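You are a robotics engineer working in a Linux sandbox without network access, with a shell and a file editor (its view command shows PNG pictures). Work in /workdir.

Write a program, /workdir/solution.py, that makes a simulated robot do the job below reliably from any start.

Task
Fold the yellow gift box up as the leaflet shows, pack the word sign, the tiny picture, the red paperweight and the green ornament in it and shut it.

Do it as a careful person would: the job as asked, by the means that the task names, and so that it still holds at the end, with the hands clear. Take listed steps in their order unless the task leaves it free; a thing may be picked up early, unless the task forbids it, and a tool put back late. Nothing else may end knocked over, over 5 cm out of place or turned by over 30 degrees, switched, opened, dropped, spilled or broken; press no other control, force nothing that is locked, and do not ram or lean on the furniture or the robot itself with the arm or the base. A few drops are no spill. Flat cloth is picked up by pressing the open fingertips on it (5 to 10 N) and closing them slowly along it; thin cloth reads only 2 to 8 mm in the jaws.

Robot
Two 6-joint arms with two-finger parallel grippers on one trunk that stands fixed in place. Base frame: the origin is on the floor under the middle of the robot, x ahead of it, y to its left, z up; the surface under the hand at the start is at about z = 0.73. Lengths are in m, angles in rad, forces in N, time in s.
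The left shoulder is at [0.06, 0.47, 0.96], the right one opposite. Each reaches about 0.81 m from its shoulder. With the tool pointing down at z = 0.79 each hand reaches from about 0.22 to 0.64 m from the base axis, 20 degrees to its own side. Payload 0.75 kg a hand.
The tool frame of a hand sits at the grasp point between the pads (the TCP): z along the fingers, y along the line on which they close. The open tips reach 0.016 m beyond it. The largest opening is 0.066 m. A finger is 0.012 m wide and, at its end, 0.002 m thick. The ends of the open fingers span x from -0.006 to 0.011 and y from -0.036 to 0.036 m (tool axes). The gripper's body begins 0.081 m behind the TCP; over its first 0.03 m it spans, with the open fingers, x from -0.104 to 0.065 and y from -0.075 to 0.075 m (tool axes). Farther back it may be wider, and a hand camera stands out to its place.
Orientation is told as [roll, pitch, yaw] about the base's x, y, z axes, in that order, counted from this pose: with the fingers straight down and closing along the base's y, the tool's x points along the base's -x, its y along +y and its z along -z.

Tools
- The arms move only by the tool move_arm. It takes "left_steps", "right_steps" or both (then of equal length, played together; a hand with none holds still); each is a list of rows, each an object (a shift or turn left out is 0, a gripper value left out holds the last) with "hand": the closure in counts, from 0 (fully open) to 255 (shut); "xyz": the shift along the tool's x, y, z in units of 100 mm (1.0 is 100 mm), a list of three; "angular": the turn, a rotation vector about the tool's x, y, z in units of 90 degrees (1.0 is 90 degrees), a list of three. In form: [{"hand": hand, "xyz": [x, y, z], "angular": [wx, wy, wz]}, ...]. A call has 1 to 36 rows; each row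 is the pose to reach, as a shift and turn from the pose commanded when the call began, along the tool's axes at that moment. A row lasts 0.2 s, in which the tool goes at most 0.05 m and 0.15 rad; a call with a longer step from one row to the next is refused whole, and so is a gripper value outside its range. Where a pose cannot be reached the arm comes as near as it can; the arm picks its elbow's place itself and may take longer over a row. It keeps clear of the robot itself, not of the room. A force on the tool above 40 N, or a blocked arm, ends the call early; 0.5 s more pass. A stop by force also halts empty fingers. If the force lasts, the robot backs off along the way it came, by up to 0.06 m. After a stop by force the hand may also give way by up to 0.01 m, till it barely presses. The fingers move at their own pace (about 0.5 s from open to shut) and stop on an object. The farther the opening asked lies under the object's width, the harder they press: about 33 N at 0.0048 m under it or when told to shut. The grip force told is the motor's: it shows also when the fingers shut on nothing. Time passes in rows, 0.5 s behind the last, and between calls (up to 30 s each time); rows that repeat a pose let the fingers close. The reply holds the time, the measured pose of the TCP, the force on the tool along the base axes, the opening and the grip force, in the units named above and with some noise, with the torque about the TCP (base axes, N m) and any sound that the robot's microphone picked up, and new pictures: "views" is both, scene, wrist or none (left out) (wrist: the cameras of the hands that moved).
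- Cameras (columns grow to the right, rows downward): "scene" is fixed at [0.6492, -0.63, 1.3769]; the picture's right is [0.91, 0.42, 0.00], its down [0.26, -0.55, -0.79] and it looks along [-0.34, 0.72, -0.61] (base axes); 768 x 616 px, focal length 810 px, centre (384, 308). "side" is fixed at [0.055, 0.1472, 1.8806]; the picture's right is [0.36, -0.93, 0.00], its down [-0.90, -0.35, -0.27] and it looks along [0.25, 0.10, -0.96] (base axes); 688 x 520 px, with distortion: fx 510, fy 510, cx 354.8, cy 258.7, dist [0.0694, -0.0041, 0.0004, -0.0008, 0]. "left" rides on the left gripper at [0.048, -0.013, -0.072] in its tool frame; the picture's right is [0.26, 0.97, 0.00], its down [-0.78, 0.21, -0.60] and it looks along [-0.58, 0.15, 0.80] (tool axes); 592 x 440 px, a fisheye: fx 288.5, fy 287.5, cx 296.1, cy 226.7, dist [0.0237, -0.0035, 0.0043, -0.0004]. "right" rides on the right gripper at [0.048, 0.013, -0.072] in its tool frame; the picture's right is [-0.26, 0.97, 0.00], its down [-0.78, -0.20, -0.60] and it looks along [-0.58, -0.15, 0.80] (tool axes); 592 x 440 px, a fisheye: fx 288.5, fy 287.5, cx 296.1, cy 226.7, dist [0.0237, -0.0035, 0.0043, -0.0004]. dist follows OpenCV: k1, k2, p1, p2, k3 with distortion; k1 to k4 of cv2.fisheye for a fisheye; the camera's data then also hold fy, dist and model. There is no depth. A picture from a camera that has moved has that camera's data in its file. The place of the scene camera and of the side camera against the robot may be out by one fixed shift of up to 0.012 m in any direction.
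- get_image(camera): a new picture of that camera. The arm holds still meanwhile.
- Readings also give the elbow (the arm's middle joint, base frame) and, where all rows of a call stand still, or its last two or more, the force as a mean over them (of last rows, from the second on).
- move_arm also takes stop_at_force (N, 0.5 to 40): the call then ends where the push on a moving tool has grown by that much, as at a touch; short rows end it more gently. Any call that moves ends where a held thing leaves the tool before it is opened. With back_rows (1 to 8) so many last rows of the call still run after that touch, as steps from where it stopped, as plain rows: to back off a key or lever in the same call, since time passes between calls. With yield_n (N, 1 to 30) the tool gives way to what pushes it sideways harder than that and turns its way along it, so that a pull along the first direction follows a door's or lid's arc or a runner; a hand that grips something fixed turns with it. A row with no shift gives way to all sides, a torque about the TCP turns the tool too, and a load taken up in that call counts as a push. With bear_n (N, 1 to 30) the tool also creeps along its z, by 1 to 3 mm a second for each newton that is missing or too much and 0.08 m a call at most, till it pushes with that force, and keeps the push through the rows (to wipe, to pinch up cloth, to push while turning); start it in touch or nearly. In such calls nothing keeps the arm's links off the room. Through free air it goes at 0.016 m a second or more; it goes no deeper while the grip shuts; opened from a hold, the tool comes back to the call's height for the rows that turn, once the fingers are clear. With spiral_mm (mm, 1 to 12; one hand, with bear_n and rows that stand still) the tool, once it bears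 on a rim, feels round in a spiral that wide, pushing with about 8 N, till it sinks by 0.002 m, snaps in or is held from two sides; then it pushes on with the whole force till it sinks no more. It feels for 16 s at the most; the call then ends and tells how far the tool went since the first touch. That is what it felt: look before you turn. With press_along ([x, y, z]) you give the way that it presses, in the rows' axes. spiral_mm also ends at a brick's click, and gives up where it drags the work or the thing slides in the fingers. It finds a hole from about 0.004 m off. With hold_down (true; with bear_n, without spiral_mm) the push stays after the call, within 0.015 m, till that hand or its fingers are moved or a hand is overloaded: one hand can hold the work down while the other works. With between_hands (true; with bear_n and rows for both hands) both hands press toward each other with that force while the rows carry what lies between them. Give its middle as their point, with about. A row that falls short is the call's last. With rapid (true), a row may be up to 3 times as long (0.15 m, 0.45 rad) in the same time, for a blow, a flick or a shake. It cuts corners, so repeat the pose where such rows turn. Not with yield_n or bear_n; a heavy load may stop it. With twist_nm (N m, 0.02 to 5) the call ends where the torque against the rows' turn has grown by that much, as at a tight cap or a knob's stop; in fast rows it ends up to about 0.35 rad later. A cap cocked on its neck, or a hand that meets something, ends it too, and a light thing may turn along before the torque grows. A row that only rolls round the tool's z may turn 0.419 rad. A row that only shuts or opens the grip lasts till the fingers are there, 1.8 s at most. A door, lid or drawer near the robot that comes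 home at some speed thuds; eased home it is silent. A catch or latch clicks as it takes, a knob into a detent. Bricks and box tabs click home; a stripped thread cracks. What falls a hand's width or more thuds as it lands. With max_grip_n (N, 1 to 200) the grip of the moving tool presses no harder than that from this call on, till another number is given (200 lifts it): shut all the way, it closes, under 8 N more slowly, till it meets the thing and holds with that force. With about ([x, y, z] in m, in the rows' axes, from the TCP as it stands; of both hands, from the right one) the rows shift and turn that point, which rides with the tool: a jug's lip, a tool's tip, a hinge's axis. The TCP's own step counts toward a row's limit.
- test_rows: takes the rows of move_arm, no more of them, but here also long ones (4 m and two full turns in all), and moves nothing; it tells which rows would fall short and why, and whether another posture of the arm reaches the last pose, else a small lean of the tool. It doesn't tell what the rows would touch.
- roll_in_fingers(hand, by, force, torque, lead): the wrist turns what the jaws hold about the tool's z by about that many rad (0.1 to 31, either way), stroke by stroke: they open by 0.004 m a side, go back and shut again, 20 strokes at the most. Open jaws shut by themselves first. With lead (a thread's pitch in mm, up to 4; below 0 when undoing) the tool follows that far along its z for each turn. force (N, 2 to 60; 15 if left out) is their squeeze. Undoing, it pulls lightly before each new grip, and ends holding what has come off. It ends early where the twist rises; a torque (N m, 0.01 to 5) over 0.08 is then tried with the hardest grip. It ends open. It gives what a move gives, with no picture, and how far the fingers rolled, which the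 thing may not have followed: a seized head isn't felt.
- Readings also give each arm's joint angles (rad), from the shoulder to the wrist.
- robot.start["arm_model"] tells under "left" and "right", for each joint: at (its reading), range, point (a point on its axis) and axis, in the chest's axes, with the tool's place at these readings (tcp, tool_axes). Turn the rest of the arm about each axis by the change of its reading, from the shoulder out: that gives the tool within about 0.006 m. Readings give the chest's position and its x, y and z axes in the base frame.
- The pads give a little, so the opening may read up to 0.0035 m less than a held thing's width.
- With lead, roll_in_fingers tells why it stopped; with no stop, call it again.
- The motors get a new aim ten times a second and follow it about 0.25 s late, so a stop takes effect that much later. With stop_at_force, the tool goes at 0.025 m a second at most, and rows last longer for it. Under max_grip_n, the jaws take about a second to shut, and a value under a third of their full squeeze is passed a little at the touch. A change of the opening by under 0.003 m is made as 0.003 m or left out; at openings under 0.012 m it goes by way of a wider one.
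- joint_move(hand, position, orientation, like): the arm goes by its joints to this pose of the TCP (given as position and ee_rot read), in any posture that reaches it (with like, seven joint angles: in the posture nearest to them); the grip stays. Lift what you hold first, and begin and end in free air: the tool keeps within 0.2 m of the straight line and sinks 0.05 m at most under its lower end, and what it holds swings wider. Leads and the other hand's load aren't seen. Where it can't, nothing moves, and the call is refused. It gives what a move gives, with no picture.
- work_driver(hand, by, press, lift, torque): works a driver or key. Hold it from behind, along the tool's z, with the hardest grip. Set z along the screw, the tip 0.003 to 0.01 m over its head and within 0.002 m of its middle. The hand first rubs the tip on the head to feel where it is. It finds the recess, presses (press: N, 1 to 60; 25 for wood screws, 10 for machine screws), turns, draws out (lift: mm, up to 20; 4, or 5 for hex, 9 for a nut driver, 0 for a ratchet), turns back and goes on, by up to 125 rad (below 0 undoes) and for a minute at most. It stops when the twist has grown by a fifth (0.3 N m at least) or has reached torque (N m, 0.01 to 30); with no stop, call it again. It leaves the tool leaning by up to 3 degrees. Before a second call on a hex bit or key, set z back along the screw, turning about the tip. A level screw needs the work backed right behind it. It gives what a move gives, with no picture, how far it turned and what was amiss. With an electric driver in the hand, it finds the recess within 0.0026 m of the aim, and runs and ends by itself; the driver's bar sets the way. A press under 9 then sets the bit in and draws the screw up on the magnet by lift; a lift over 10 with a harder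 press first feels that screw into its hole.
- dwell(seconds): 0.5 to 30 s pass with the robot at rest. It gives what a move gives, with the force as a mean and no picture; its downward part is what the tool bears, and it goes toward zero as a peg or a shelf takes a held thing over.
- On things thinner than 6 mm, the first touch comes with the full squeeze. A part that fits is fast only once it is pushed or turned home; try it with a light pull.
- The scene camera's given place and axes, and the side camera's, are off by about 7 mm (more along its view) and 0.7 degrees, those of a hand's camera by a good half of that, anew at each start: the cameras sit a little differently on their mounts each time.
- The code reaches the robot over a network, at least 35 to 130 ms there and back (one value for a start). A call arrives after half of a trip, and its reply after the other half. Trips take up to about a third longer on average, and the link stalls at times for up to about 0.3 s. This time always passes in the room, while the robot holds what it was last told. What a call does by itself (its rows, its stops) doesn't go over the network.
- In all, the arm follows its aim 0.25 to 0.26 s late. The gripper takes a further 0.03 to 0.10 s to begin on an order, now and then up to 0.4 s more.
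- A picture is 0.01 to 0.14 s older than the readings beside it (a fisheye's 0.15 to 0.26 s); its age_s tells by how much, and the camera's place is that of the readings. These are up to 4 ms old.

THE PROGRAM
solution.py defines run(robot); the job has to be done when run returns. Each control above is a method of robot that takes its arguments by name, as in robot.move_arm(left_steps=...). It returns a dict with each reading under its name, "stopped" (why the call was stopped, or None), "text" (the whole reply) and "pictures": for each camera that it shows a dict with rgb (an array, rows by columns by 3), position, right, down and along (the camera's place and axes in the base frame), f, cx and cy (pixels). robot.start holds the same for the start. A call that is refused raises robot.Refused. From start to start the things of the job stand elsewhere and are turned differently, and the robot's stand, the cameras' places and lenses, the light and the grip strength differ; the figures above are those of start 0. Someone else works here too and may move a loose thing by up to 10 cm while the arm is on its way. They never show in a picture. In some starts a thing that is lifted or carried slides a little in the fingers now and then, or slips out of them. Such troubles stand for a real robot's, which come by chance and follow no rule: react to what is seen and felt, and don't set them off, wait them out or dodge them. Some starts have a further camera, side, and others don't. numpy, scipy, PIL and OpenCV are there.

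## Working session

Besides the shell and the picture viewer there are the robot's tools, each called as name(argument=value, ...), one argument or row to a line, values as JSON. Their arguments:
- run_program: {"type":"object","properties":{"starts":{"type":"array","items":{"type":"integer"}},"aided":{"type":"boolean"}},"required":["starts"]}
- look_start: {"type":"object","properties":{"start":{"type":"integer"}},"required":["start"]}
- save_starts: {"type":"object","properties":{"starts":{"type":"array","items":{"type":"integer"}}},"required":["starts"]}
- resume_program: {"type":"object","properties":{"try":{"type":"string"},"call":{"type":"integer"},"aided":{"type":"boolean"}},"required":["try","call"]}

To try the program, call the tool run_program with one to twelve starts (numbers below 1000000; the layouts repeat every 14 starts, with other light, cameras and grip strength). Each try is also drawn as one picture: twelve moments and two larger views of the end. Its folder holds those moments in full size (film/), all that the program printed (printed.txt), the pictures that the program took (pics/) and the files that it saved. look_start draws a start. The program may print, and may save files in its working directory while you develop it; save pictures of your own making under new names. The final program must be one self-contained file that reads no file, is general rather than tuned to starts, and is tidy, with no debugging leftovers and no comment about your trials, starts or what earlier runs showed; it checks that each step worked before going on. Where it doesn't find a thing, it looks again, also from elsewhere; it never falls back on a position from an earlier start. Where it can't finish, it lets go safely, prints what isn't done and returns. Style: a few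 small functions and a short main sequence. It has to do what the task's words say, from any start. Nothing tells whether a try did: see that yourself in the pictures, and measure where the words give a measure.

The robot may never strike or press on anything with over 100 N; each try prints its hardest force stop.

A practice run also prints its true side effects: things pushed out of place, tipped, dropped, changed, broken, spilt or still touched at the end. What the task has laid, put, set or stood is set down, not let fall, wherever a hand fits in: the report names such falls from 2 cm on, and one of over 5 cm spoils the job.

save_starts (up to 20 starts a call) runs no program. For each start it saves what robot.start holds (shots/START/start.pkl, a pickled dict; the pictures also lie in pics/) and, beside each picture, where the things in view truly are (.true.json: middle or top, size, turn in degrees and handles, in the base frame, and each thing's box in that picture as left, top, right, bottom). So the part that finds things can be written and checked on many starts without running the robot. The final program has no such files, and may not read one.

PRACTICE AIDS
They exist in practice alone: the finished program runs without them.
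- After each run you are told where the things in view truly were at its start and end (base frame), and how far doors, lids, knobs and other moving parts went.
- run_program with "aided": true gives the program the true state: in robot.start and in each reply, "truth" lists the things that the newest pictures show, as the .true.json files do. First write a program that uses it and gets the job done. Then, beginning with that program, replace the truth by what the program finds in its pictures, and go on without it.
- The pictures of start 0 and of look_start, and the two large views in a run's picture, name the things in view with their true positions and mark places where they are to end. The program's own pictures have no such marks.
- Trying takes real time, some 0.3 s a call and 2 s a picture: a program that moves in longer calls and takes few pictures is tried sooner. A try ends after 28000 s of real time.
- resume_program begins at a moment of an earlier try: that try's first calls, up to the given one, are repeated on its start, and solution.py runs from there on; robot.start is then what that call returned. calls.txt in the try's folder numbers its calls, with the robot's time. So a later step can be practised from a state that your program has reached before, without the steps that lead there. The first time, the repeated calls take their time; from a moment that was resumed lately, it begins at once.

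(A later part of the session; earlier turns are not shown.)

```bash
cd /workdir && ls && cat rig.py
```

```text
__pycache__
agg.py
an1.py
an2.py
an3.py
an4.py
an5.py
an6.py
an7.py
an8.py
an9.py
cal5.pkl
core.py
dev.py
fit0.py
fit1.py
fit2.py
geo.py
lay.py
lib.py
mont.py
off.py
ops.py
pics
plot.py
rig.py
runs
see.py
shots
solution.py
start0
t1.py
import numpy as np, cv2
from scipy.spatial.transform import Rotation
from scipy.optimize import least_squares
from scipy.ndimage import map_coordinates, gaussian_filter
from numpy.linalg import inv, norm
np.set_printoptions(precision=3,suppress=True,linewidth=200)
TABLE = 0.73
DOWN = np.diag([-1.0, 1, -1])
SIDE = {'left': -1, 'right': 1}
TIP = np.array([0, 0, 16.0])
STIFFNESS = np.array([75, 165, 200, 60, 150, 30.0])
SAG = np.array([[0, 22, -13, 0, 8, 0], [0, -60, 35, 0, -20, 0]]) / 1000
DEADBAND = np.array([[1.4, 3.5, 7.5, 3.7, 3.2, 1.5], [0, 23, 0, 0, 0, 0]]) / 1000
LIMIT = np.array([[-3.1, 3.1], [-1.8, 1.25], [-0.15, 3.1], [-3.1, 3.1], [-1.85, 2.2], [-3.1, 3.1]])
class Trouble(Exception):
    pass
def sin(a): return np.sin(np.radians(a))
def cos(a): return np.cos(np.radians(a))
def turn(axis, angle): return Rotation.from_rotvec(np.asarray(axis, float) * angle).as_matrix()
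def rx(a): c,s=np.cos(a),np.sin(a); return np.array([[1,0,0],[0,c,-s],[0,s,c]])
def ry(a): c,s=np.cos(a),np.sin(a); return np.array([[c,0,s],[0,1,0],[-s,0,c]])
def rz(a): c,s=np.cos(a),np.sin(a); return np.array([[c,-s,0],[s,c,0],[0,0,1]])
def pose(p, R=np.eye(3)):
    T = np.eye(4); T[:3, :3] = R; T[:3, 3] = p; return T
def twist(x): return pose(x[:3], turn(x[3:], 1))
def unit(v): return np.asarray(v, float) / norm(v)
def wrap(a): return (a + np.pi) % (2 * np.pi) - np.pi
def rotvec(R): return Rotation.from_matrix(R).as_rotvec()
def apply(T, P): return np.asarray(P) @ T[:3, :3].T + T[:3, 3]
def aim(z, back):
    """Tool axes with the fingers along z and the big camera block towards back."""
    z = unit(z); x = -unit(np.asarray(back) - np.dot(back, z) * z)
    return np.array([x, np.cross(z, x), z]).T
def blend(A, B, t):
    return pose(A[:3, 3] * (1 - t) + B[:3, 3] * t, A[:3, :3] @ turn(rotvec(A[:3, :3].T @ B[:3, :3]), t))
def gap(A, B): return norm(A[:3, 3] - B[:3, 3]), norm(rotvec(A[:3, :3].T @ B[:3, :3]))
def shoulder(name): return np.array([0.06, -0.47 * SIDE[name], 0.96])
def chain(name, q):
    s=SIDE[name]; p=shoulder(name); R=rz(s*q[0]); P=[p,p]; A=[s*R[:,2],R[:,1]]
    R=R@ry(q[1]); p=p+R@[0.06,0,0.3]; P.append(p); A.append(R[:,1])
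    R=R@ry(q[2]); p=p+R@[0,0,0.3]; P.append(p); A.append(s*R[:,2])
    R=R@rz(s*q[3]); P.append(p); A.append(R[:,1])
    R=R@ry(q[4]); P.append(p); A.append(s*R[:,2])
    return pose(p+R@[0,0,0.2],R@rz(s*q[5])),np.array(P),np.array(A)
def fk(name, q): return chain(name, q)[0]
def ik(name, T, near=None):
    s=SIDE[name]; w=T[:3,3]-0.2*T[:3,2]-shoulder(name); a=np.arctan2(w[1],w[0]); r=np.hypot(*w[:2]); d=norm(w)
    L=np.hypot(.06,.3); o=np.arctan2(.06,.3)
    if d>L+.299: raise Trouble('out of reach of the %s arm: %s'%(name,T[:3,3]))
    q2=np.arctan2(r,w[2])-np.arccos((L*L+d*d-.09)/(2*L*d))-o
    q4=np.pi-np.arccos((L*L+.09-d*d)/(2*L*.3))+o
    M=(rz(a)@ry(q2+q4)).T@T[:3,:3]
    b=np.arccos(np.clip(M[2,2],-1,1)); u=np.arctan2(M[1,2],M[0,2]); v=np.arctan2(M[2,1],-M[2,0])
    c=[np.array([s*a,q2,q4,s*u,b,s*v]),np.array([s*a,q2,q4,s*wrap(u+np.pi),-b,s*wrap(v+np.pi)])]
    return c[0] if near is None else min(c,key=lambda q:np.abs(wrap(q-near)).sum())
def read_pose(reply, name):
    return pose(reply[name+'_position'],Rotation.from_euler('xyz',reply[name+'_ee_rot']).as_matrix()@DOWN)
class Arm:
    def __init__(self, name, reply):
        self.name = name
        self.offset = np.zeros(6); self.mount = np.zeros(6)
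        self.command = read_pose(reply, name)
        self.bias = np.zeros(6); self.way = np.zeros(6); self.load = np.zeros(6); self.grip = 0; self.unsure = False
        self.read(reply); self.goal = self.q; self.sag = np.zeros(6)
    def read(self, reply):
        rough = np.array(reply[self.name + '_joint angles'])[[0, 1, 3, 4, 5, 6]]
        try: self.q = ik(self.name, read_pose(reply, self.name), rough)
        except Trouble: self.q = rough
        if np.abs(self.q - rough).max() > 0.01: self.q = rough
        self.force = np.array(reply[self.name + '_wrist_force']); self.opening = reply[self.name + '_opening'] * 1000
    @property
    def pose(self): return fk(self.name, self.q + self.offset)
    def orders(self, poses, forces=None, point=TIP):
        """Joint orders that bring the true tool through the poses while it exerts the forces."""
        q = self.q if forces is None else self.goal; start = self.load; out = []
        for i, T in enumerate(poses):
            before = q + self.load / 4
            q = ik(self.name, T, q + self.offset) - self.offset
            _, P, A = chain(self.name, q)
            if forces is None: self.load = start * max(0, 1 - (i + 1) / min(3, len(poses)))
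            else: self.load = np.cross(A, apply(T, np.asarray(point) / 1000) - P) @ forces[i] / STIFFNESS
            self.way = np.clip(self.way + (q + self.load / 4 - before) / 0.0012, -1, 1)
            reach = np.array([1, np.hypot(*(P[4] - P[0])[:2])]); self.sag = reach @ SAG + self.bias
            out.append(q + self.load + self.sag + self.way * (reach @ DEADBAND))
        self.goal = q
        return out
def between(A, poses, step):
    """The poses with points added, at most step (mm) apart."""
    out = []
    for B in poses:
        d, a = gap(A, B); n = max(1, int(np.ceil(max(d * 1000 / step, a / min(0.1, step * 0.008)) - 1e-6)))
        out += [blend(A, B, (i + 1) / n) for i in range(n)]; A = B
    return out
class Rig:
    def __init__(self, robot):
        self.robot = robot; self.reply = robot.start
        self.left, self.right = self.arms = [Arm(name, robot.start) for name in SIDE]
    def take(self, reply):
        self.reply = reply
        for arm in self.arms:
            arm.read(reply)
            if reply['stopped'] and 'measured one' in reply['stopped']:
                arm.command = read_pose(reply, arm.name); arm.load = np.zeros(6)
        return reply
    def play(self, orders, **options):
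        """Sends joint orders, {arm: [q, ...]}, as rows. False if the move was stopped."""
        last = {arm: arm.command for arm in orders}; rows = []
        for i in range(max(map(len, orders.values()))):
            new = {arm: fk(arm.name, Q[min(i, len(Q) - 1)]) for arm, Q in orders.items()}
            n = int(max(max(np.divide(gap(last[arm], new[arm]), (0.048, 0.145))) for arm in orders)) + 1
            rows += [{arm: blend(last[arm], new[arm], (k + 1) / n) for arm in orders} for k in range(n)]; last = new
        for k in range(0, len(rows), 36):
            steps = {}
            for arm in orders:
                shifts = [inv(arm.command) @ row[arm] for row in rows[k:k + 36]]
                steps[arm.name + '_steps'] = [dict(hand=arm.grip, xyz=(S[:3, 3] * 10).tolist(), angular=(rotvec(S[:3, :3]) / (np.pi / 2)).tolist()) for S in shifts]
            reply = self.robot.move_arm(**steps, **options)
            for arm in orders: arm.command = rows[k:k + 36][-1][arm]
            if self.take(reply)['stopped']: raise Trouble('the arm was stopped by force')
            if 'out of reach' in reply['text']:
                for arm in orders: arm.command = fk(arm.name, arm.q + arm.sag); arm.load = np.zeros(6); arm.unsure = True
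                raise Trouble('the arm fell short')
    def go(self, arm, *poses, step=15, grip=None, rest=1, free=True, **options):
        path = between(arm.pose, poses, step)
        if step > 6:
            A, B = ([arm.pose] + path)[-2:]; path[-1:] = [blend(A, B, t) for t in (0.6, 0.9, 1)]
        if grip is not None: arm.grip = grip
        start = arm.q; Q = arm.orders(path)
        self.play({arm: Q + Q[-1:] * rest}, **options)
        miss = arm.goal - arm.q
        if free and rest and np.abs(miss).max() < 0.03: arm.bias = arm.bias + miss * np.where(np.abs(arm.q - start) > 0.004, 0.45, 0.15)
    def fly(self, arm, T, **options):
        if arm.unsure:
            C = arm.command; arm.unsure = False
            self.take(self.robot.joint_move(hand=arm.name, position=C[:3, 3].tolist(), orientation=Rotation.from_matrix(C[:3, :3] @ DOWN).as_euler('xyz').tolist(), like=np.insert(arm.q, 2, 0).tolist()))
        a, b = arm.q + arm.offset, ik(arm.name, T)
        n = int(max(np.abs(b - a).max() / 0.09, gap(arm.pose, T)[0] / 0.035)) + 1
        return self.go(arm, *[fk(arm.name, a + (b - a) * (i + 1) / n) for i in range(n)], step=45, **options)
    def push(self, arm, force, point=TIP):
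        """Builds up a force where the tool stands."""
        Q = arm.orders([arm.pose] * 3, [np.asarray(force) * t for t in (0.34, 0.67, 1)], point)
        return self.play({arm: Q + Q[-1:]})
    def wait(self, seconds): self.take(self.robot.dwell(seconds=seconds))
    def picture(self, camera): return self.robot.get_image(camera=camera)['pictures'][camera]
class Frame:
    """A frame on the table; points in it are in mm."""
    def __init__(self, x, y, yaw): self.x, self.y, self.yaw = x, y, yaw; self.T = pose([x, y, TABLE], rz(yaw))
    def point(self, p): return apply(self.T, np.asarray(p) / 1000)
    def way(self, v): return self.T[:3, :3] @ v
    def tool(self, p, R, point=TIP): return self.T @ pose((np.asarray(p) - R @ point) / 1000, R)
    def place(self, arm, point=TIP): return apply(inv(self.T) @ arm.pose, np.asarray(point) / 1000) * 1000
def block(x, y, z, step=12):
    axes = [np.linspace(a, b, int((b - a) / step) + 2) for a, b in (x, y, z)]
    P = np.stack(np.meshgrid(*axes), -1).reshape(-1, 3)
    return P[((P == P.min(0)) | (P == P.max(0))).any(1)]
PALM = np.vstack([block((-22, 18), (-77, 77), (-100, -75)), block((-40, 22), (-32, 32), (-230, -100), 16),
                  block((-120, -40), (-23, 23), (-140, -96), 16), block((18, 65), (-22, 22), (-95, -70), 16)])
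FINGER = np.array([(x * (6 + 21 * t), y, 16 - 64 * u) for u in np.arange(0, 1.45, 0.12) for t in [min(u, 1)] for x in (-1, 0, 1) for y in (4 * t, 2 + 26 * t)])
RING = np.array([(cos(a), sin(a)) for a in range(0, 360, 45)]) * 0.03
def hull(arm, q, opening=0):
    """Points on the hand and forearm at the true joint angles q."""
    T, P, A = chain(arm.name, q); finger = FINGER + (0, opening / 2, 0)
    forearm = np.linspace(P[2], P[3], 14)[:, None] + RING @ [A[2], np.cross(A[2], A[3])]
    return np.vstack([apply(T, np.vstack([finger, finger * (1, -1, 1), PALM]) / 1000), forearm.reshape(-1, 3)])
def sweep(arm, poses, opening=0):
    """The points that the arm covers at the poses, and the room (mm) left to its limits, the table and the robot's shelf."""
    try: Q = np.array([ik(arm.name, T) for T in poses])
    except Trouble: return None, -np.inf
    points = np.array([hull(arm, q, opening) for q in Q]); body = points[:, 2 * len(FINGER):].reshape(-1, 3)
    joints = min((Q - LIMIT[:, 0]).min(), (LIMIT[:, 1] - Q).min(), Q[:, 4].min() - 0.2, Q[:, 2].min() - 0.45, 1.5 - np.abs(np.diff(Q, axis=0)).max(initial=0))
    points = points.reshape(-1, 3); shelf = np.maximum(points[:, 0] - 0.175, points[:, 2] - 0.85).min()
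    return points, min(joints * 150, shelf * 1000, (body[:, 2].min() - TABLE) * 1000)
```

```bash
cd /workdir && cat see.py && cat ops.py
```

```text
from rig import *
from scipy.spatial import cKDTree
X,Y,Z=np.eye(3)
CARD = 3.0
def mirrored(half): return half + [(-x, y) for x, y in half[::-1]]
def make_panels():
    """name: (parent, a point of the crease, the way the panel extends, outline), flat, in mm."""
    panels = {
        'base': (None, None, None, mirrored([(85.5, -70.6), (85.5, 70.6)])),
        'front': ('base', (0, -70.6), -Y, mirrored([(85.5, -70.6), (85.5, -109.5)])),
        'top': ('front', (0, -109.5), -Y, mirrored([(82.5, -109.5), (82.3, -116.4)])),
        'inner': ('top', (0, -116.4), -Y, mirrored([(82.3, -116.4), (81.3, -154.9), (65.5, -154.9), (63, -157.4), (31.5, -157.4), (29, -154.9)])),
        'back': ('base', (0, 70.6), Y, mirrored([(85.5, 70.6), (85.5, 109.7)])),
        'lid': ('back', (0, 109.7), Y, mirrored([(81.2, 109.7), (81.2, 241)])),
        'tuck': ('lid', (0, 241), Y, mirrored([(76.2, 241), (65.3, 273)]))}
    for s in (-1, 1):
        for name, parent, point, way, outline in (
                ('side', 'base', (85.5, 0), X, [(85.5, -67.2), (125, -67.2), (125, 67.2), (85.5, 67.2)]),
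                ('front ear', ('side', s), (0, -67.2), -Y, [(88.5, -67.2), (88.5, -117.9), (113.6, -117.9), (123, -97), (123, -67.2)]),
                ('back ear', ('side', s), (0, 67.2), Y, [(88.5, 67.2), (88.5, 114.4), (113.2, 114.4), (123, 94), (123, 67.2)]),
                ('wing', 'lid', (81.2, 0), X, [(81.2, 115), (90.8, 118.5), (100.1, 128.2), (107.1, 139.4), (112.5, 151.5), (112.5, 223.4), (81.2, 235.7)])):
            panels[name, s] = (parent, (s * point[0], point[1]), way * (s, 1, 1), [(s * x, y) for x, y in outline])
    return panels
PANELS = make_panels()
def rim(outline, step=4.0):
    """Points along an outline on both faces of the card, and the outline's direction there."""
    A = np.array(outline, float); points = []; ways = []
    for a, b in zip(A, np.roll(A, -1, 0)):
        n = int(np.ceil(norm(b - a) / step)); points += [a + (b - a) * (i + 0.5) / n for i in range(n)]; ways += [unit(b - a)] * n
    n = len(points)
    return np.c_[np.tile(points, (2, 1)), np.repeat([0, CARD], n)], np.c_[np.tile(ways, (2, 1)), np.zeros(2 * n)]
RIMS = {name: rim(panel[3]) for name, panel in PANELS.items()}
def folded(angles):
    """Where each panel is (mm, box frame) at these crease angles (degrees)."""
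    places = {'base': np.eye(4)}
    for name, (parent, point, way, _) in PANELS.items():
        if parent:
            R = turn(np.cross(way, Z), np.radians(angles.get(name, 0))); p = np.array([*point, CARD / 2])
            places[name] = places[parent] @ pose(p - R @ p, R)
    return places
def camera_pose(pic):
    u, _, v = np.linalg.svd(np.array([pic['right'], pic['down'], pic['along']]).T)
    return pose(pic['position'], u @ v)
def project(pic, C, P):
    x, y, z = np.moveaxis(apply(inv(C), P), -1, 0); k = pic.get('dist')
    if pic.get('model') == 'fisheye':
        r = np.hypot(x, y) + 1e-12; t = np.minimum(np.arctan2(r, z), 1.75); g = t * np.polyval([*k[::-1], 1], t * t) / r
        u, v = x * g, y * g
    else:
        u, v = x / np.maximum(z, 1e-3), y / np.maximum(z, 1e-3)
        if k is not None:
            r = np.minimum(u * u + v * v, 2); g = np.polyval([k[4], k[1], k[0], 1], r)
            u, v = u * g + 2 * k[2] * u * v + k[3] * (r + 2 * u * u), v * g + k[2] * (r + 2 * v * v) + 2 * k[3] * u * v
    return np.stack([pic['cx'] + pic['f'] * u, pic['cy'] + pic.get('fy', pic['f']) * v], -1)
def sample(image, uv, outside=0.0):
    return map_coordinates(image, [uv[..., 1], uv[..., 0]], order=1, cval=outside)
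class View:
    """A picture with its yellow card marked: kind is 1 on card, -1 off it and 0 where it is too dark to tell."""
    def __init__(self, pic, arm=None, reply=None):
        self.pic, self.arm, self.nominal = pic, arm, camera_pose(pic)
        if arm: self.q, self.held = arm.q.copy(), inv(read_pose(reply, arm.name)) @ self.nominal
        r, g, b = (gaussian_filter(pic['rgb'][..., i].astype(np.float32), 0.7) + 8 for i in range(3))
        yellow = np.log(g / b); warm = np.log(r / g); lit = g > 62; tint = yellow - warm
        bright = tint[g > 0.75 * np.percentile(g, 90)]
        wood = np.median(np.r_[0.1, bright[(bright > 0) & (bright < 0.27)]]); top = np.median(np.r_[0.6, bright[bright > wood + 0.12]])
        card = (tint > wood + np.clip(0.45 * (top - wood), 0.07, 0.22)) & (warm > -0.1)
        self.kind = np.where(card, 1.0, -1.0) * lit
        gy, gx = np.gradient(yellow); size = np.hypot(gx, gy)
        v, u = np.nonzero((size > 0.02) & lit); n = -np.c_[gx[v, u], gy[v, u]] / size[v, u, None]; p = np.c_[u, v]
        a, c, m = sample(size, p - n), sample(size, p + n), size[v, u]
        keep = (m >= a) & (m > c) & (sample(self.kind, p - 3 * n) > 0.9) & (sample(self.kind, p + 3 * n) < -0.9) & (sample(self.kind, p + 5 * n) < -0.9)
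        p = p + n * (0.5 * (a - c) / np.minimum(a - 2 * m + c, -1e-6))[:, None]
        self.edge, self.normal = p[keep][::3], n[keep][::3]
    def camera(self, offset=None, mount=None):
        if not self.arm: return self.nominal
        if offset is None: offset, mount = self.arm.offset, self.arm.mount
        return fk(self.arm.name, self.q + offset) @ twist(mount) @ self.held
class Box(Frame):
    def __init__(self, x, y, yaw, angles=()):
        super().__init__(x, y, yaw); self.angles = dict(angles)
    def rims(self, shift=0.0):
        places = folded(self.angles)
        return [self.point(apply(places[name], P + shift * ways)) for name, (P, ways) in RIMS.items()]
    def mask(self, view, C):
        mask = np.zeros(view.kind.shape, np.uint8)
        for P in self.rims():
            low, high = np.split(np.clip(project(view.pic, C, P) * 8, -3e4, 3e4).round().astype(np.int32), 2)
            for face in (low, high, *np.stack([low, high, np.roll(high, 1, 0), np.roll(low, 1, 0)], 1)):
                cv2.fillPoly(mask, [face], 1, shift=3)
        return mask.astype(np.float32)
    def silhouette(self, view, C):
        """Which rim points are on the box's outline in the view, where, and their outward normals."""
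        uv = project(view.pic, C, np.vstack(self.rims())); t = project(view.pic, C, np.vstack(self.rims(0.5))) - uv
        n = np.c_[t[:, 1], -t[:, 0]] / (norm(t, axis=1)[:, None] + 1e-9); mask = self.mask(view, C)
        a, b = sample(mask, uv + 2 * n, 1), sample(mask, uv - 2 * n, 1)
        index = np.nonzero(np.minimum(a, b) < 0.3)[0]; index = index[np.abs(a - b)[index] > 0.5]
        return index, uv[index], (n * np.sign(b - a)[:, None])[index]
def fit(box, views, creases=(), arms=(), slack=(0.01, 0.05), radii=(24, 12, 6, 3, 2)):
    """Fits the box's place, these creases and these arms' errors to the card's edges. Gives the box and the share of edges explained."""
    sigma = np.r_[slack[0], slack[0], slack[1], [15] * len(creases), ([0.01, 0.02, 0.02, 0.04, 0.04, 0.04] + [0.004] * 3 + [0.007] * 3) * len(arms)]
    mean = np.r_[box.x, box.y, box.yaw, [box.angles.get(c, 0) for c in creases], np.zeros(12 * len(arms))]
    x = np.r_[np.zeros(3 + len(creases)), np.ravel([(a.offset, a.mount) for a in arms])] / sigma
    def unpack(x):
        p = mean + x * sigma; errors = dict(zip(arms, p[3 + len(creases):].reshape(-1, 2, 6)))
        return Box(*p[:3], {**box.angles, **dict(zip(creases, p[3:]))}), errors, [v.camera(*errors.get(v.arm, ())) for v in views]
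    for radius in radii:
        now, _, cameras = unpack(x); pairs = []
        for view, C in zip(views, cameras):
            index, uv, n = now.silhouette(view, C); reach = 2.5 * radius + 8
            if len(index) and len(view.edge):
                d, k = cKDTree(np.c_[uv, n * reach]).query(np.c_[view.edge, view.normal * reach]); ok = d < reach
                pairs.append((index[k[ok]], view.edge[ok], n[k[ok]]))
            else: pairs.append((index[:0], uv[:0], n[:0]))
        def misses(x):
            now, _, cameras = unpack(x); P = np.vstack(now.rims())
            return np.concatenate([((project(v.pic, C, P[i]) - e) * n).sum(1) for v, C, (i, e, n) in zip(views, cameras, pairs)])
        for _ in range(3):
            r = misses(x); J = np.array([misses(x + 1e-3 * d) - r for d in np.eye(len(x))]).T / 1e-3
            w = 1 / (1 + (2 * r / radius) ** 2) / (1.5 * radius) ** 2
            x = x - np.linalg.solve(J.T @ (J * w[:, None]) + np.eye(len(x)), J.T @ (w * r) + x)
    found, errors, _ = unpack(x)
    for arm in arms: arm.offset, arm.mount = errors[arm]
    found.edges = int((np.abs(misses(x)) < 1.5).sum()); found.share = found.edges / max(1, len(misses(x))); found.rms=np.median(np.abs(misses(x)))
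    return found
def find_blank(views, near=None):
    """The place of the flat blank that best covers the card seen on the table."""
    cell = 0.005; x, y = np.meshgrid(np.arange(-0.1, 0.95, cell), np.arange(-0.6, 0.75, cell), indexing='ij')
    ground = np.stack([x, y, np.full_like(x, TABLE)], -1)
    seen = sum(sample(v.kind, project(v.pic, v.camera(), ground)) for v in views).astype(np.float32)
    best = (-np.inf,)
    for yaw in np.radians(np.arange(-180, 180, 3)) if near is None else near.yaw + np.radians(np.arange(-15, 16, 1.5)):
        shape = np.zeros((131, 131), np.uint8)
        for panel in PANELS.values():
            cv2.fillPoly(shape, [((np.array(panel[3]) @ rz(yaw)[:2, :2].T / 1000 / cell + 65)[:, ::-1] * 8).round().astype(np.int32)], 1, shift=3)
        score = cv2.filter2D(seen, -1, shape.astype(np.float32), borderType=cv2.BORDER_CONSTANT); i = np.unravel_index(score.argmax(), score.shape)
        best = max(best, (score[i] / shape.sum(), x[i], y[i], yaw))
    return Box(*best[1:]), best[0]
from see import *
import itertools
def lean(way,tilt,back=None):
    """Fingers tilted from straight down towards way."""
    way=unit(way); return aim(way*sin(tilt)-Z*cos(tilt),way if back is None else back)
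def outward(arm,box,p=(0,0,0)):
    v=box.T[:3,:3].T@(box.point(p)-shoulder(arm.name)); return unit([v[0],v[1],0])
def park(g,arm): g.fly(arm,pose([0.30,-0.30*SIDE[arm.name],0.98],DOWN))
def snap(g,arm): return View(g.picture(arm.name),arm,g.reply)
def look(g,arm,target,height=0.2,tilt=5,swing=0,roll=0):
    """A view of a point on the table from the hand's camera, that high above it."""
    v=(target-shoulder(arm.name))*(1,1,0); R=turn(unit(v),np.radians(roll))@lean(rz(np.radians(swing))@v,tilt)
    ray=R@[-sin(18),0,cos(18)]; T=pose(target+ray*height/ray[2]-R@[0.048,0,-0.072],R)
    wrist=T[:3,3]-0.2*R[:,2]-shoulder(arm.name); far=np.hypot(*wrist[:2])
    T[:2,3]-=wrist[:2]/far*max(0,far-np.sqrt(0.575**2-wrist[2]**2))
    g.fly(arm,T,grip=0,rest=2); return snap(g,arm)
def survey(g):
    box,_=find_blank([View(p) for p in g.robot.start['pictures'].values()]); views=[]; park(g,g.right)
    for n,arm in enumerate(g.arms):
        for i,spot in enumerate([(.25,5,0,0),(.18,0,50,15),(.17,10,-50,-15),(.16,-10+20*n,0,25),(.16,15,20,-25),(.16,0,-20,0)]):
            views.append(look(g,arm,box.point((0,30-60*n,0)),*spot))
            if n==i==0: box,_=find_blank(views,box)
            box=fit(box,views,arms=g.arms[:n+1],radii=(40,30,20,12,6,3,2) if i==0 else (20,10,5,2))
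            print('(%d %.2f %.2f)'%(box.edges,box.share,box.rms),end=' ')
        print((arm.offset*1e3).round(),(arm.mount*1e3).round()); park(g,arm)
    return box
def locate(g,box,creases=(),p=(0,0,0),arm=None,**spot):
    box=fit(box,[look(g,arm or g.left,box.point(p),**spot)],creases); g.est=box
    print('  seen %.4f %.4f %.1f'%(box.x,box.y,np.degrees(box.yaw)),{c:round(box.angles[c]) for c in creases},'(%d %.2f)'%(box.edges,box.share),'true',g.info(),g.angles())
    return box
def toe(R, y=0.0):
    """The lowest point of a fingertip whose inner face is y from the middle."""
    return np.array([-6 * np.clip(R[2, 0] * 20, -1, 1), y - 2 * np.clip(R[2, 1] * 5, -1, 1) * (y == 0), 16])
def rise(g, arm, mm=70, **options):
    T = arm.pose; g.go(arm, T, rest=0, step=6); g.go(arm, pose(Z * mm / 1000) @ T, step=20, **options)
def descend(g, arm, T, grip, way=Z):
    """Flies to above the pose and comes down to 5 mm over it."""
    above = lambda mm: pose(way * mm / 1000) @ T
    g.fly(arm, above(75), grip=grip); g.go(arm, above(20)); g.go(arm, above(5), step=5)
def bear(g, arm, poses, forces, point, **options):
    Q = arm.orders(poses, forces, point); g.play({arm: Q + Q[-1:]}, **options)
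def hold(g, arm, T, point, force=14):
    descend(g, arm, T, 255)
    bear(g, arm, [pose(Z * h / 1000) @ T for h in (3, 1, 0, 0, 0, 0)], [-Z * force * t for t in (0, 0, 0.2, 0.5, 0.8, 1)], point)
def walls(box):
    P = np.vstack(box.rims()); return cKDTree(np.vstack([P[P[:, 2] > TABLE + 0.012], [0, 0, 0]]))
def distance(tree, P): return min(tree.query(P, distance_upper_bound=0.06)[0].min(), 0.06) * 1000
def holds(arm, box, spots):
    """Ways for the arm to press on one of the spots, the best first: (worth, pose, point of the finger, hull)."""
    found = []; tree = walls(box)
    for rank, p in enumerate(spots):
        for tilt, swing, spin in itertools.product((10, 25, 40), (0, -35, 35, -70, 70), (0, -45, 45, 90)):
            R = lean(rz(np.radians(swing)) @ outward(arm, box), tilt) @ rz(np.radians(spin))
            T = box.tool((*p, CARD), R, toe(R)); P, room = sweep(arm, [T, pose(Z * 0.075) @ T])
            if room > 3: found.append((min(room, 25, 2 * distance(tree, P)) - rank - tilt / 15 - abs(swing) / 70 - abs(spin) / 90, T, toe(R), P[:len(P) // 2], (p, tilt, swing, spin)))
    return sorted(found, key=lambda h: -h[0])
def plan(g, box, options, spots):
    """Picks an arm, one of the options (cost, what, poses, opening) for it, and a hold for the other arm, with most room."""
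    best = (0,)
    for arm, other in (g.arms, g.arms[::-1]):
        swept = [(min(room, 25) - cost, what, P) for cost, what, poses, opening in options for P, room in [sweep(arm, poses, opening)]]
        swept = sorted((s for s in swept if s[0] > best[0]), key=lambda s: -s[0])[:12]
        grips = holds(other, box, spots) if swept else []
        for worth, what, P in swept:
            tree = cKDTree(P)
            for value, T, point, H, how in grips:
                if min(worth, value) + (worth + value) / 10 <= best[0]: break
                score = min(worth, value, distance(tree, H) - 12) + (worth + value) / 10
                if score > best[0]: best = (score, arm, what, other, T, point, how)
    if len(best) == 1: raise Trouble('the hands cannot both reach the box')
    print('  plan %.0f'%best[0], best[1].name, best[2][-1], 'hold', best[6]); return best[1:6]
class Flap:
    """A flap that lies on the table, worked at one place along its crease."""
    def __init__(self, name, along, length=None):
        _, point, way, outline = PANELS[name]; self.inward = -way; self.along = np.abs(np.cross(Z, way))
        self.crease = np.array([*point, CARD / 2]) + self.along * along
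        self.length = length or ((np.array(outline) - point) @ way[:2]).max()
    def out(self, angle): return Z * sin(angle) - self.inward * cos(angle)
    def under(self, angle, radius): return self.crease + self.out(angle) * radius - self.out(angle + 90) * CARD / 2
    def axes(self, tilt, cant, flip): return lean(self.inward, tilt, self.along * flip) @ ry(np.radians(cant))
def lift_path(box, flap, R, top=32):
    point = toe(R, -23 * np.sign(R[:, 1] @ flap.inward)); angles = np.linspace(0, top, 5)
    return [box.tool(flap.under(a, flap.length), R, point) for a in angles], angles, point
def lift(g, arm, box, flap, R, force=12):
    """Raises a flat flap by its edge: the closing finger presses on the edge and takes it up by friction."""
    poses, angles, point = lift_path(box, flap, R); wide = point + (0, np.sign(point[1]) * 10, 0)
    start = box.tool(flap.under(0, flap.length + 4), R, wide); push = box.way(flap.inward) * force
    descend(g, arm, start, 0); bear(g, arm, [pose(Z * h / 1000) @ start for h in (3, 1, 0)], [-Z * f for f in (0, 1, 3)], wide)
    def where(t,a=0):
        p=box.place(arm,point*(1,arm.opening/46,1))-flap.under(a,flap.length); print(t,np.array([p@flap.inward,p[2]]).round(1),'%.0f'%arm.opening,end='; '); return p
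    where('  down'); arm.grip = 255
    bear(g, arm, [blend(start, poses[0], min(1, t)) for t in np.linspace(0.2, 1.4, 7)], [push * min(1, t) - Z * 5 for t in np.linspace(0.2, 1.4, 7)], point, max_grip_n=force)
    seat=where('seat')
    bear(g, arm, poses, [box.way(flap.out(a + 90) * min(2.5, a / 10) - flap.out(a) * force) for a in angles], point)
    top=where('top',angles[-1]); g.wait(3); g.see(arm.name); print(g.angles(),end=' ')
    arm.grip = 0; g.go(arm, pose(box.way(-flap.inward * 0.015)) @ poses[-1], step=8, max_grip_n=200); rise(g, arm, 50, views='wrist'); print('->',g.angles(),g.info())
    return abs((top-seat)@flap.inward)<5
def fold_path(box, flap, R, end, start=7):
    point = toe(R, -16 * np.sign(R[:, 1] @ flap.inward)); poses = []; angles = np.r_[start, np.arange(15, end, 10), end]
    for a in angles:
        deep = min(10, 4 + a / 12); p = flap.under(a, flap.length) - flap.out(max(a, 72)) * deep
        poses.append(box.tool(np.maximum(p, (-1e3, -1e3, 1.2)), R, point))
    return poses, angles, point
def fold(g, arm, box, flap, R, end, seconds):
    """Gets a finger under a raised flap, pushes it over and holds it there so that the crease sets."""
    poses, angles, point = fold_path(box, flap, R, end); start = pose(box.way(-flap.inward * 0.008)) @ poses[0]
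    descend(g, arm, start, 131); g.go(arm, start, step=3)
    bear(g, arm, [blend(start, poses[0], 0.5)] + poses[:1] + poses, [np.zeros(3), box.way(flap.inward * 2)] + [box.way(flap.out(a + 90) * min(4, a / 20) + flap.inward * 4 * max(0, 1 - a / 70)) for a in angles], point)
    print('  folded',(box.place(arm,point)-apply(inv(box.T)@poses[-1],point/1000)*1000).round(1),arm.opening,end=' '); g.wait(seconds); g.see(arm.name); print(g.angles(),end=' ')
    back = pose(box.way(flap.out(80) * 25 - flap.out(end) * 25) / 1000) @ poses[-1]
    g.go(arm, back, pose(Z * 0.05) @ back, step=10, views='wrist'); print('->',g.angles(),g.info())
def plan_flap(g, box, name, places, spots, end, length=None):
    options = []
    for (rank, (first, then)), cant, flip in itertools.product(enumerate(places), (0, -20, 20, -35, 35), (1, -1)):
        lifted, pushed = Flap(name, first, length), Flap(name, then, length); R = lifted.axes(14, cant, flip)
        up = lift_path(box, lifted, R)[0]; over = fold_path(box, pushed, R, end)[0]
        options.append((rank + abs(cant) / 15, (lifted, pushed, R, (first, then, cant, flip)), [up[0], up[-1]] + over[::4] + over[-1:], 45))
    return plan(g, box, options, spots)
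def raise_flap(g, box, name, places, spots, end, seconds=20, length=None, force=12):
    arm, (lifted, pushed, R, _), other, T, point = plan_flap(g, box, name, places, spots, end, length)
    park(g, arm); hold(g, other, T, point)
    for _ in range(3):
        if lift(g, arm, box, lifted, R, force): break
    fold(g, arm, box, pushed, R, end, seconds); park(g, arm); rise(g, other); park(g, other)
def carry(g, arm, box, goal, name, p):
    """Moves the box by a standing wall, pinched at p."""
    M = folded(box.angles)[name]; down = -M[:3, :3] @ PANELS[name][2]; along = np.cross(Z, PANELS[name][2]); best = (0,)
    for flip, cant in itertools.product((1, -1), (0, -20, 20, -35, 35)):
        R = aim(down, along * flip) @ ry(np.radians(cant)); A, B = (b.tool(apply(M, (*p, CARD / 2)), R) for b in (box, goal))
        room = min(30, sweep(arm, [blend(A, B, t) for t in np.linspace(0, 1, 7)], 40)[1]) - abs(cant) / 10
        if room > best[0]: best = (room, A, B)
    if len(best) == 1: raise Trouble('the box cannot be moved there')
    _, A, B = best; descend(g, arm, A, 110); g.go(arm, A, step=3); g.go(arm, A, grip=255, rest=3)
    g.go(arm, pose(Z * 0.002) @ A, pose(Z * 0.002) @ B, B, step=10); g.go(arm, B, grip=110, rest=2); rise(g, arm, 60)
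    return Box(goal.x, goal.y, goal.yaw, box.angles)
```

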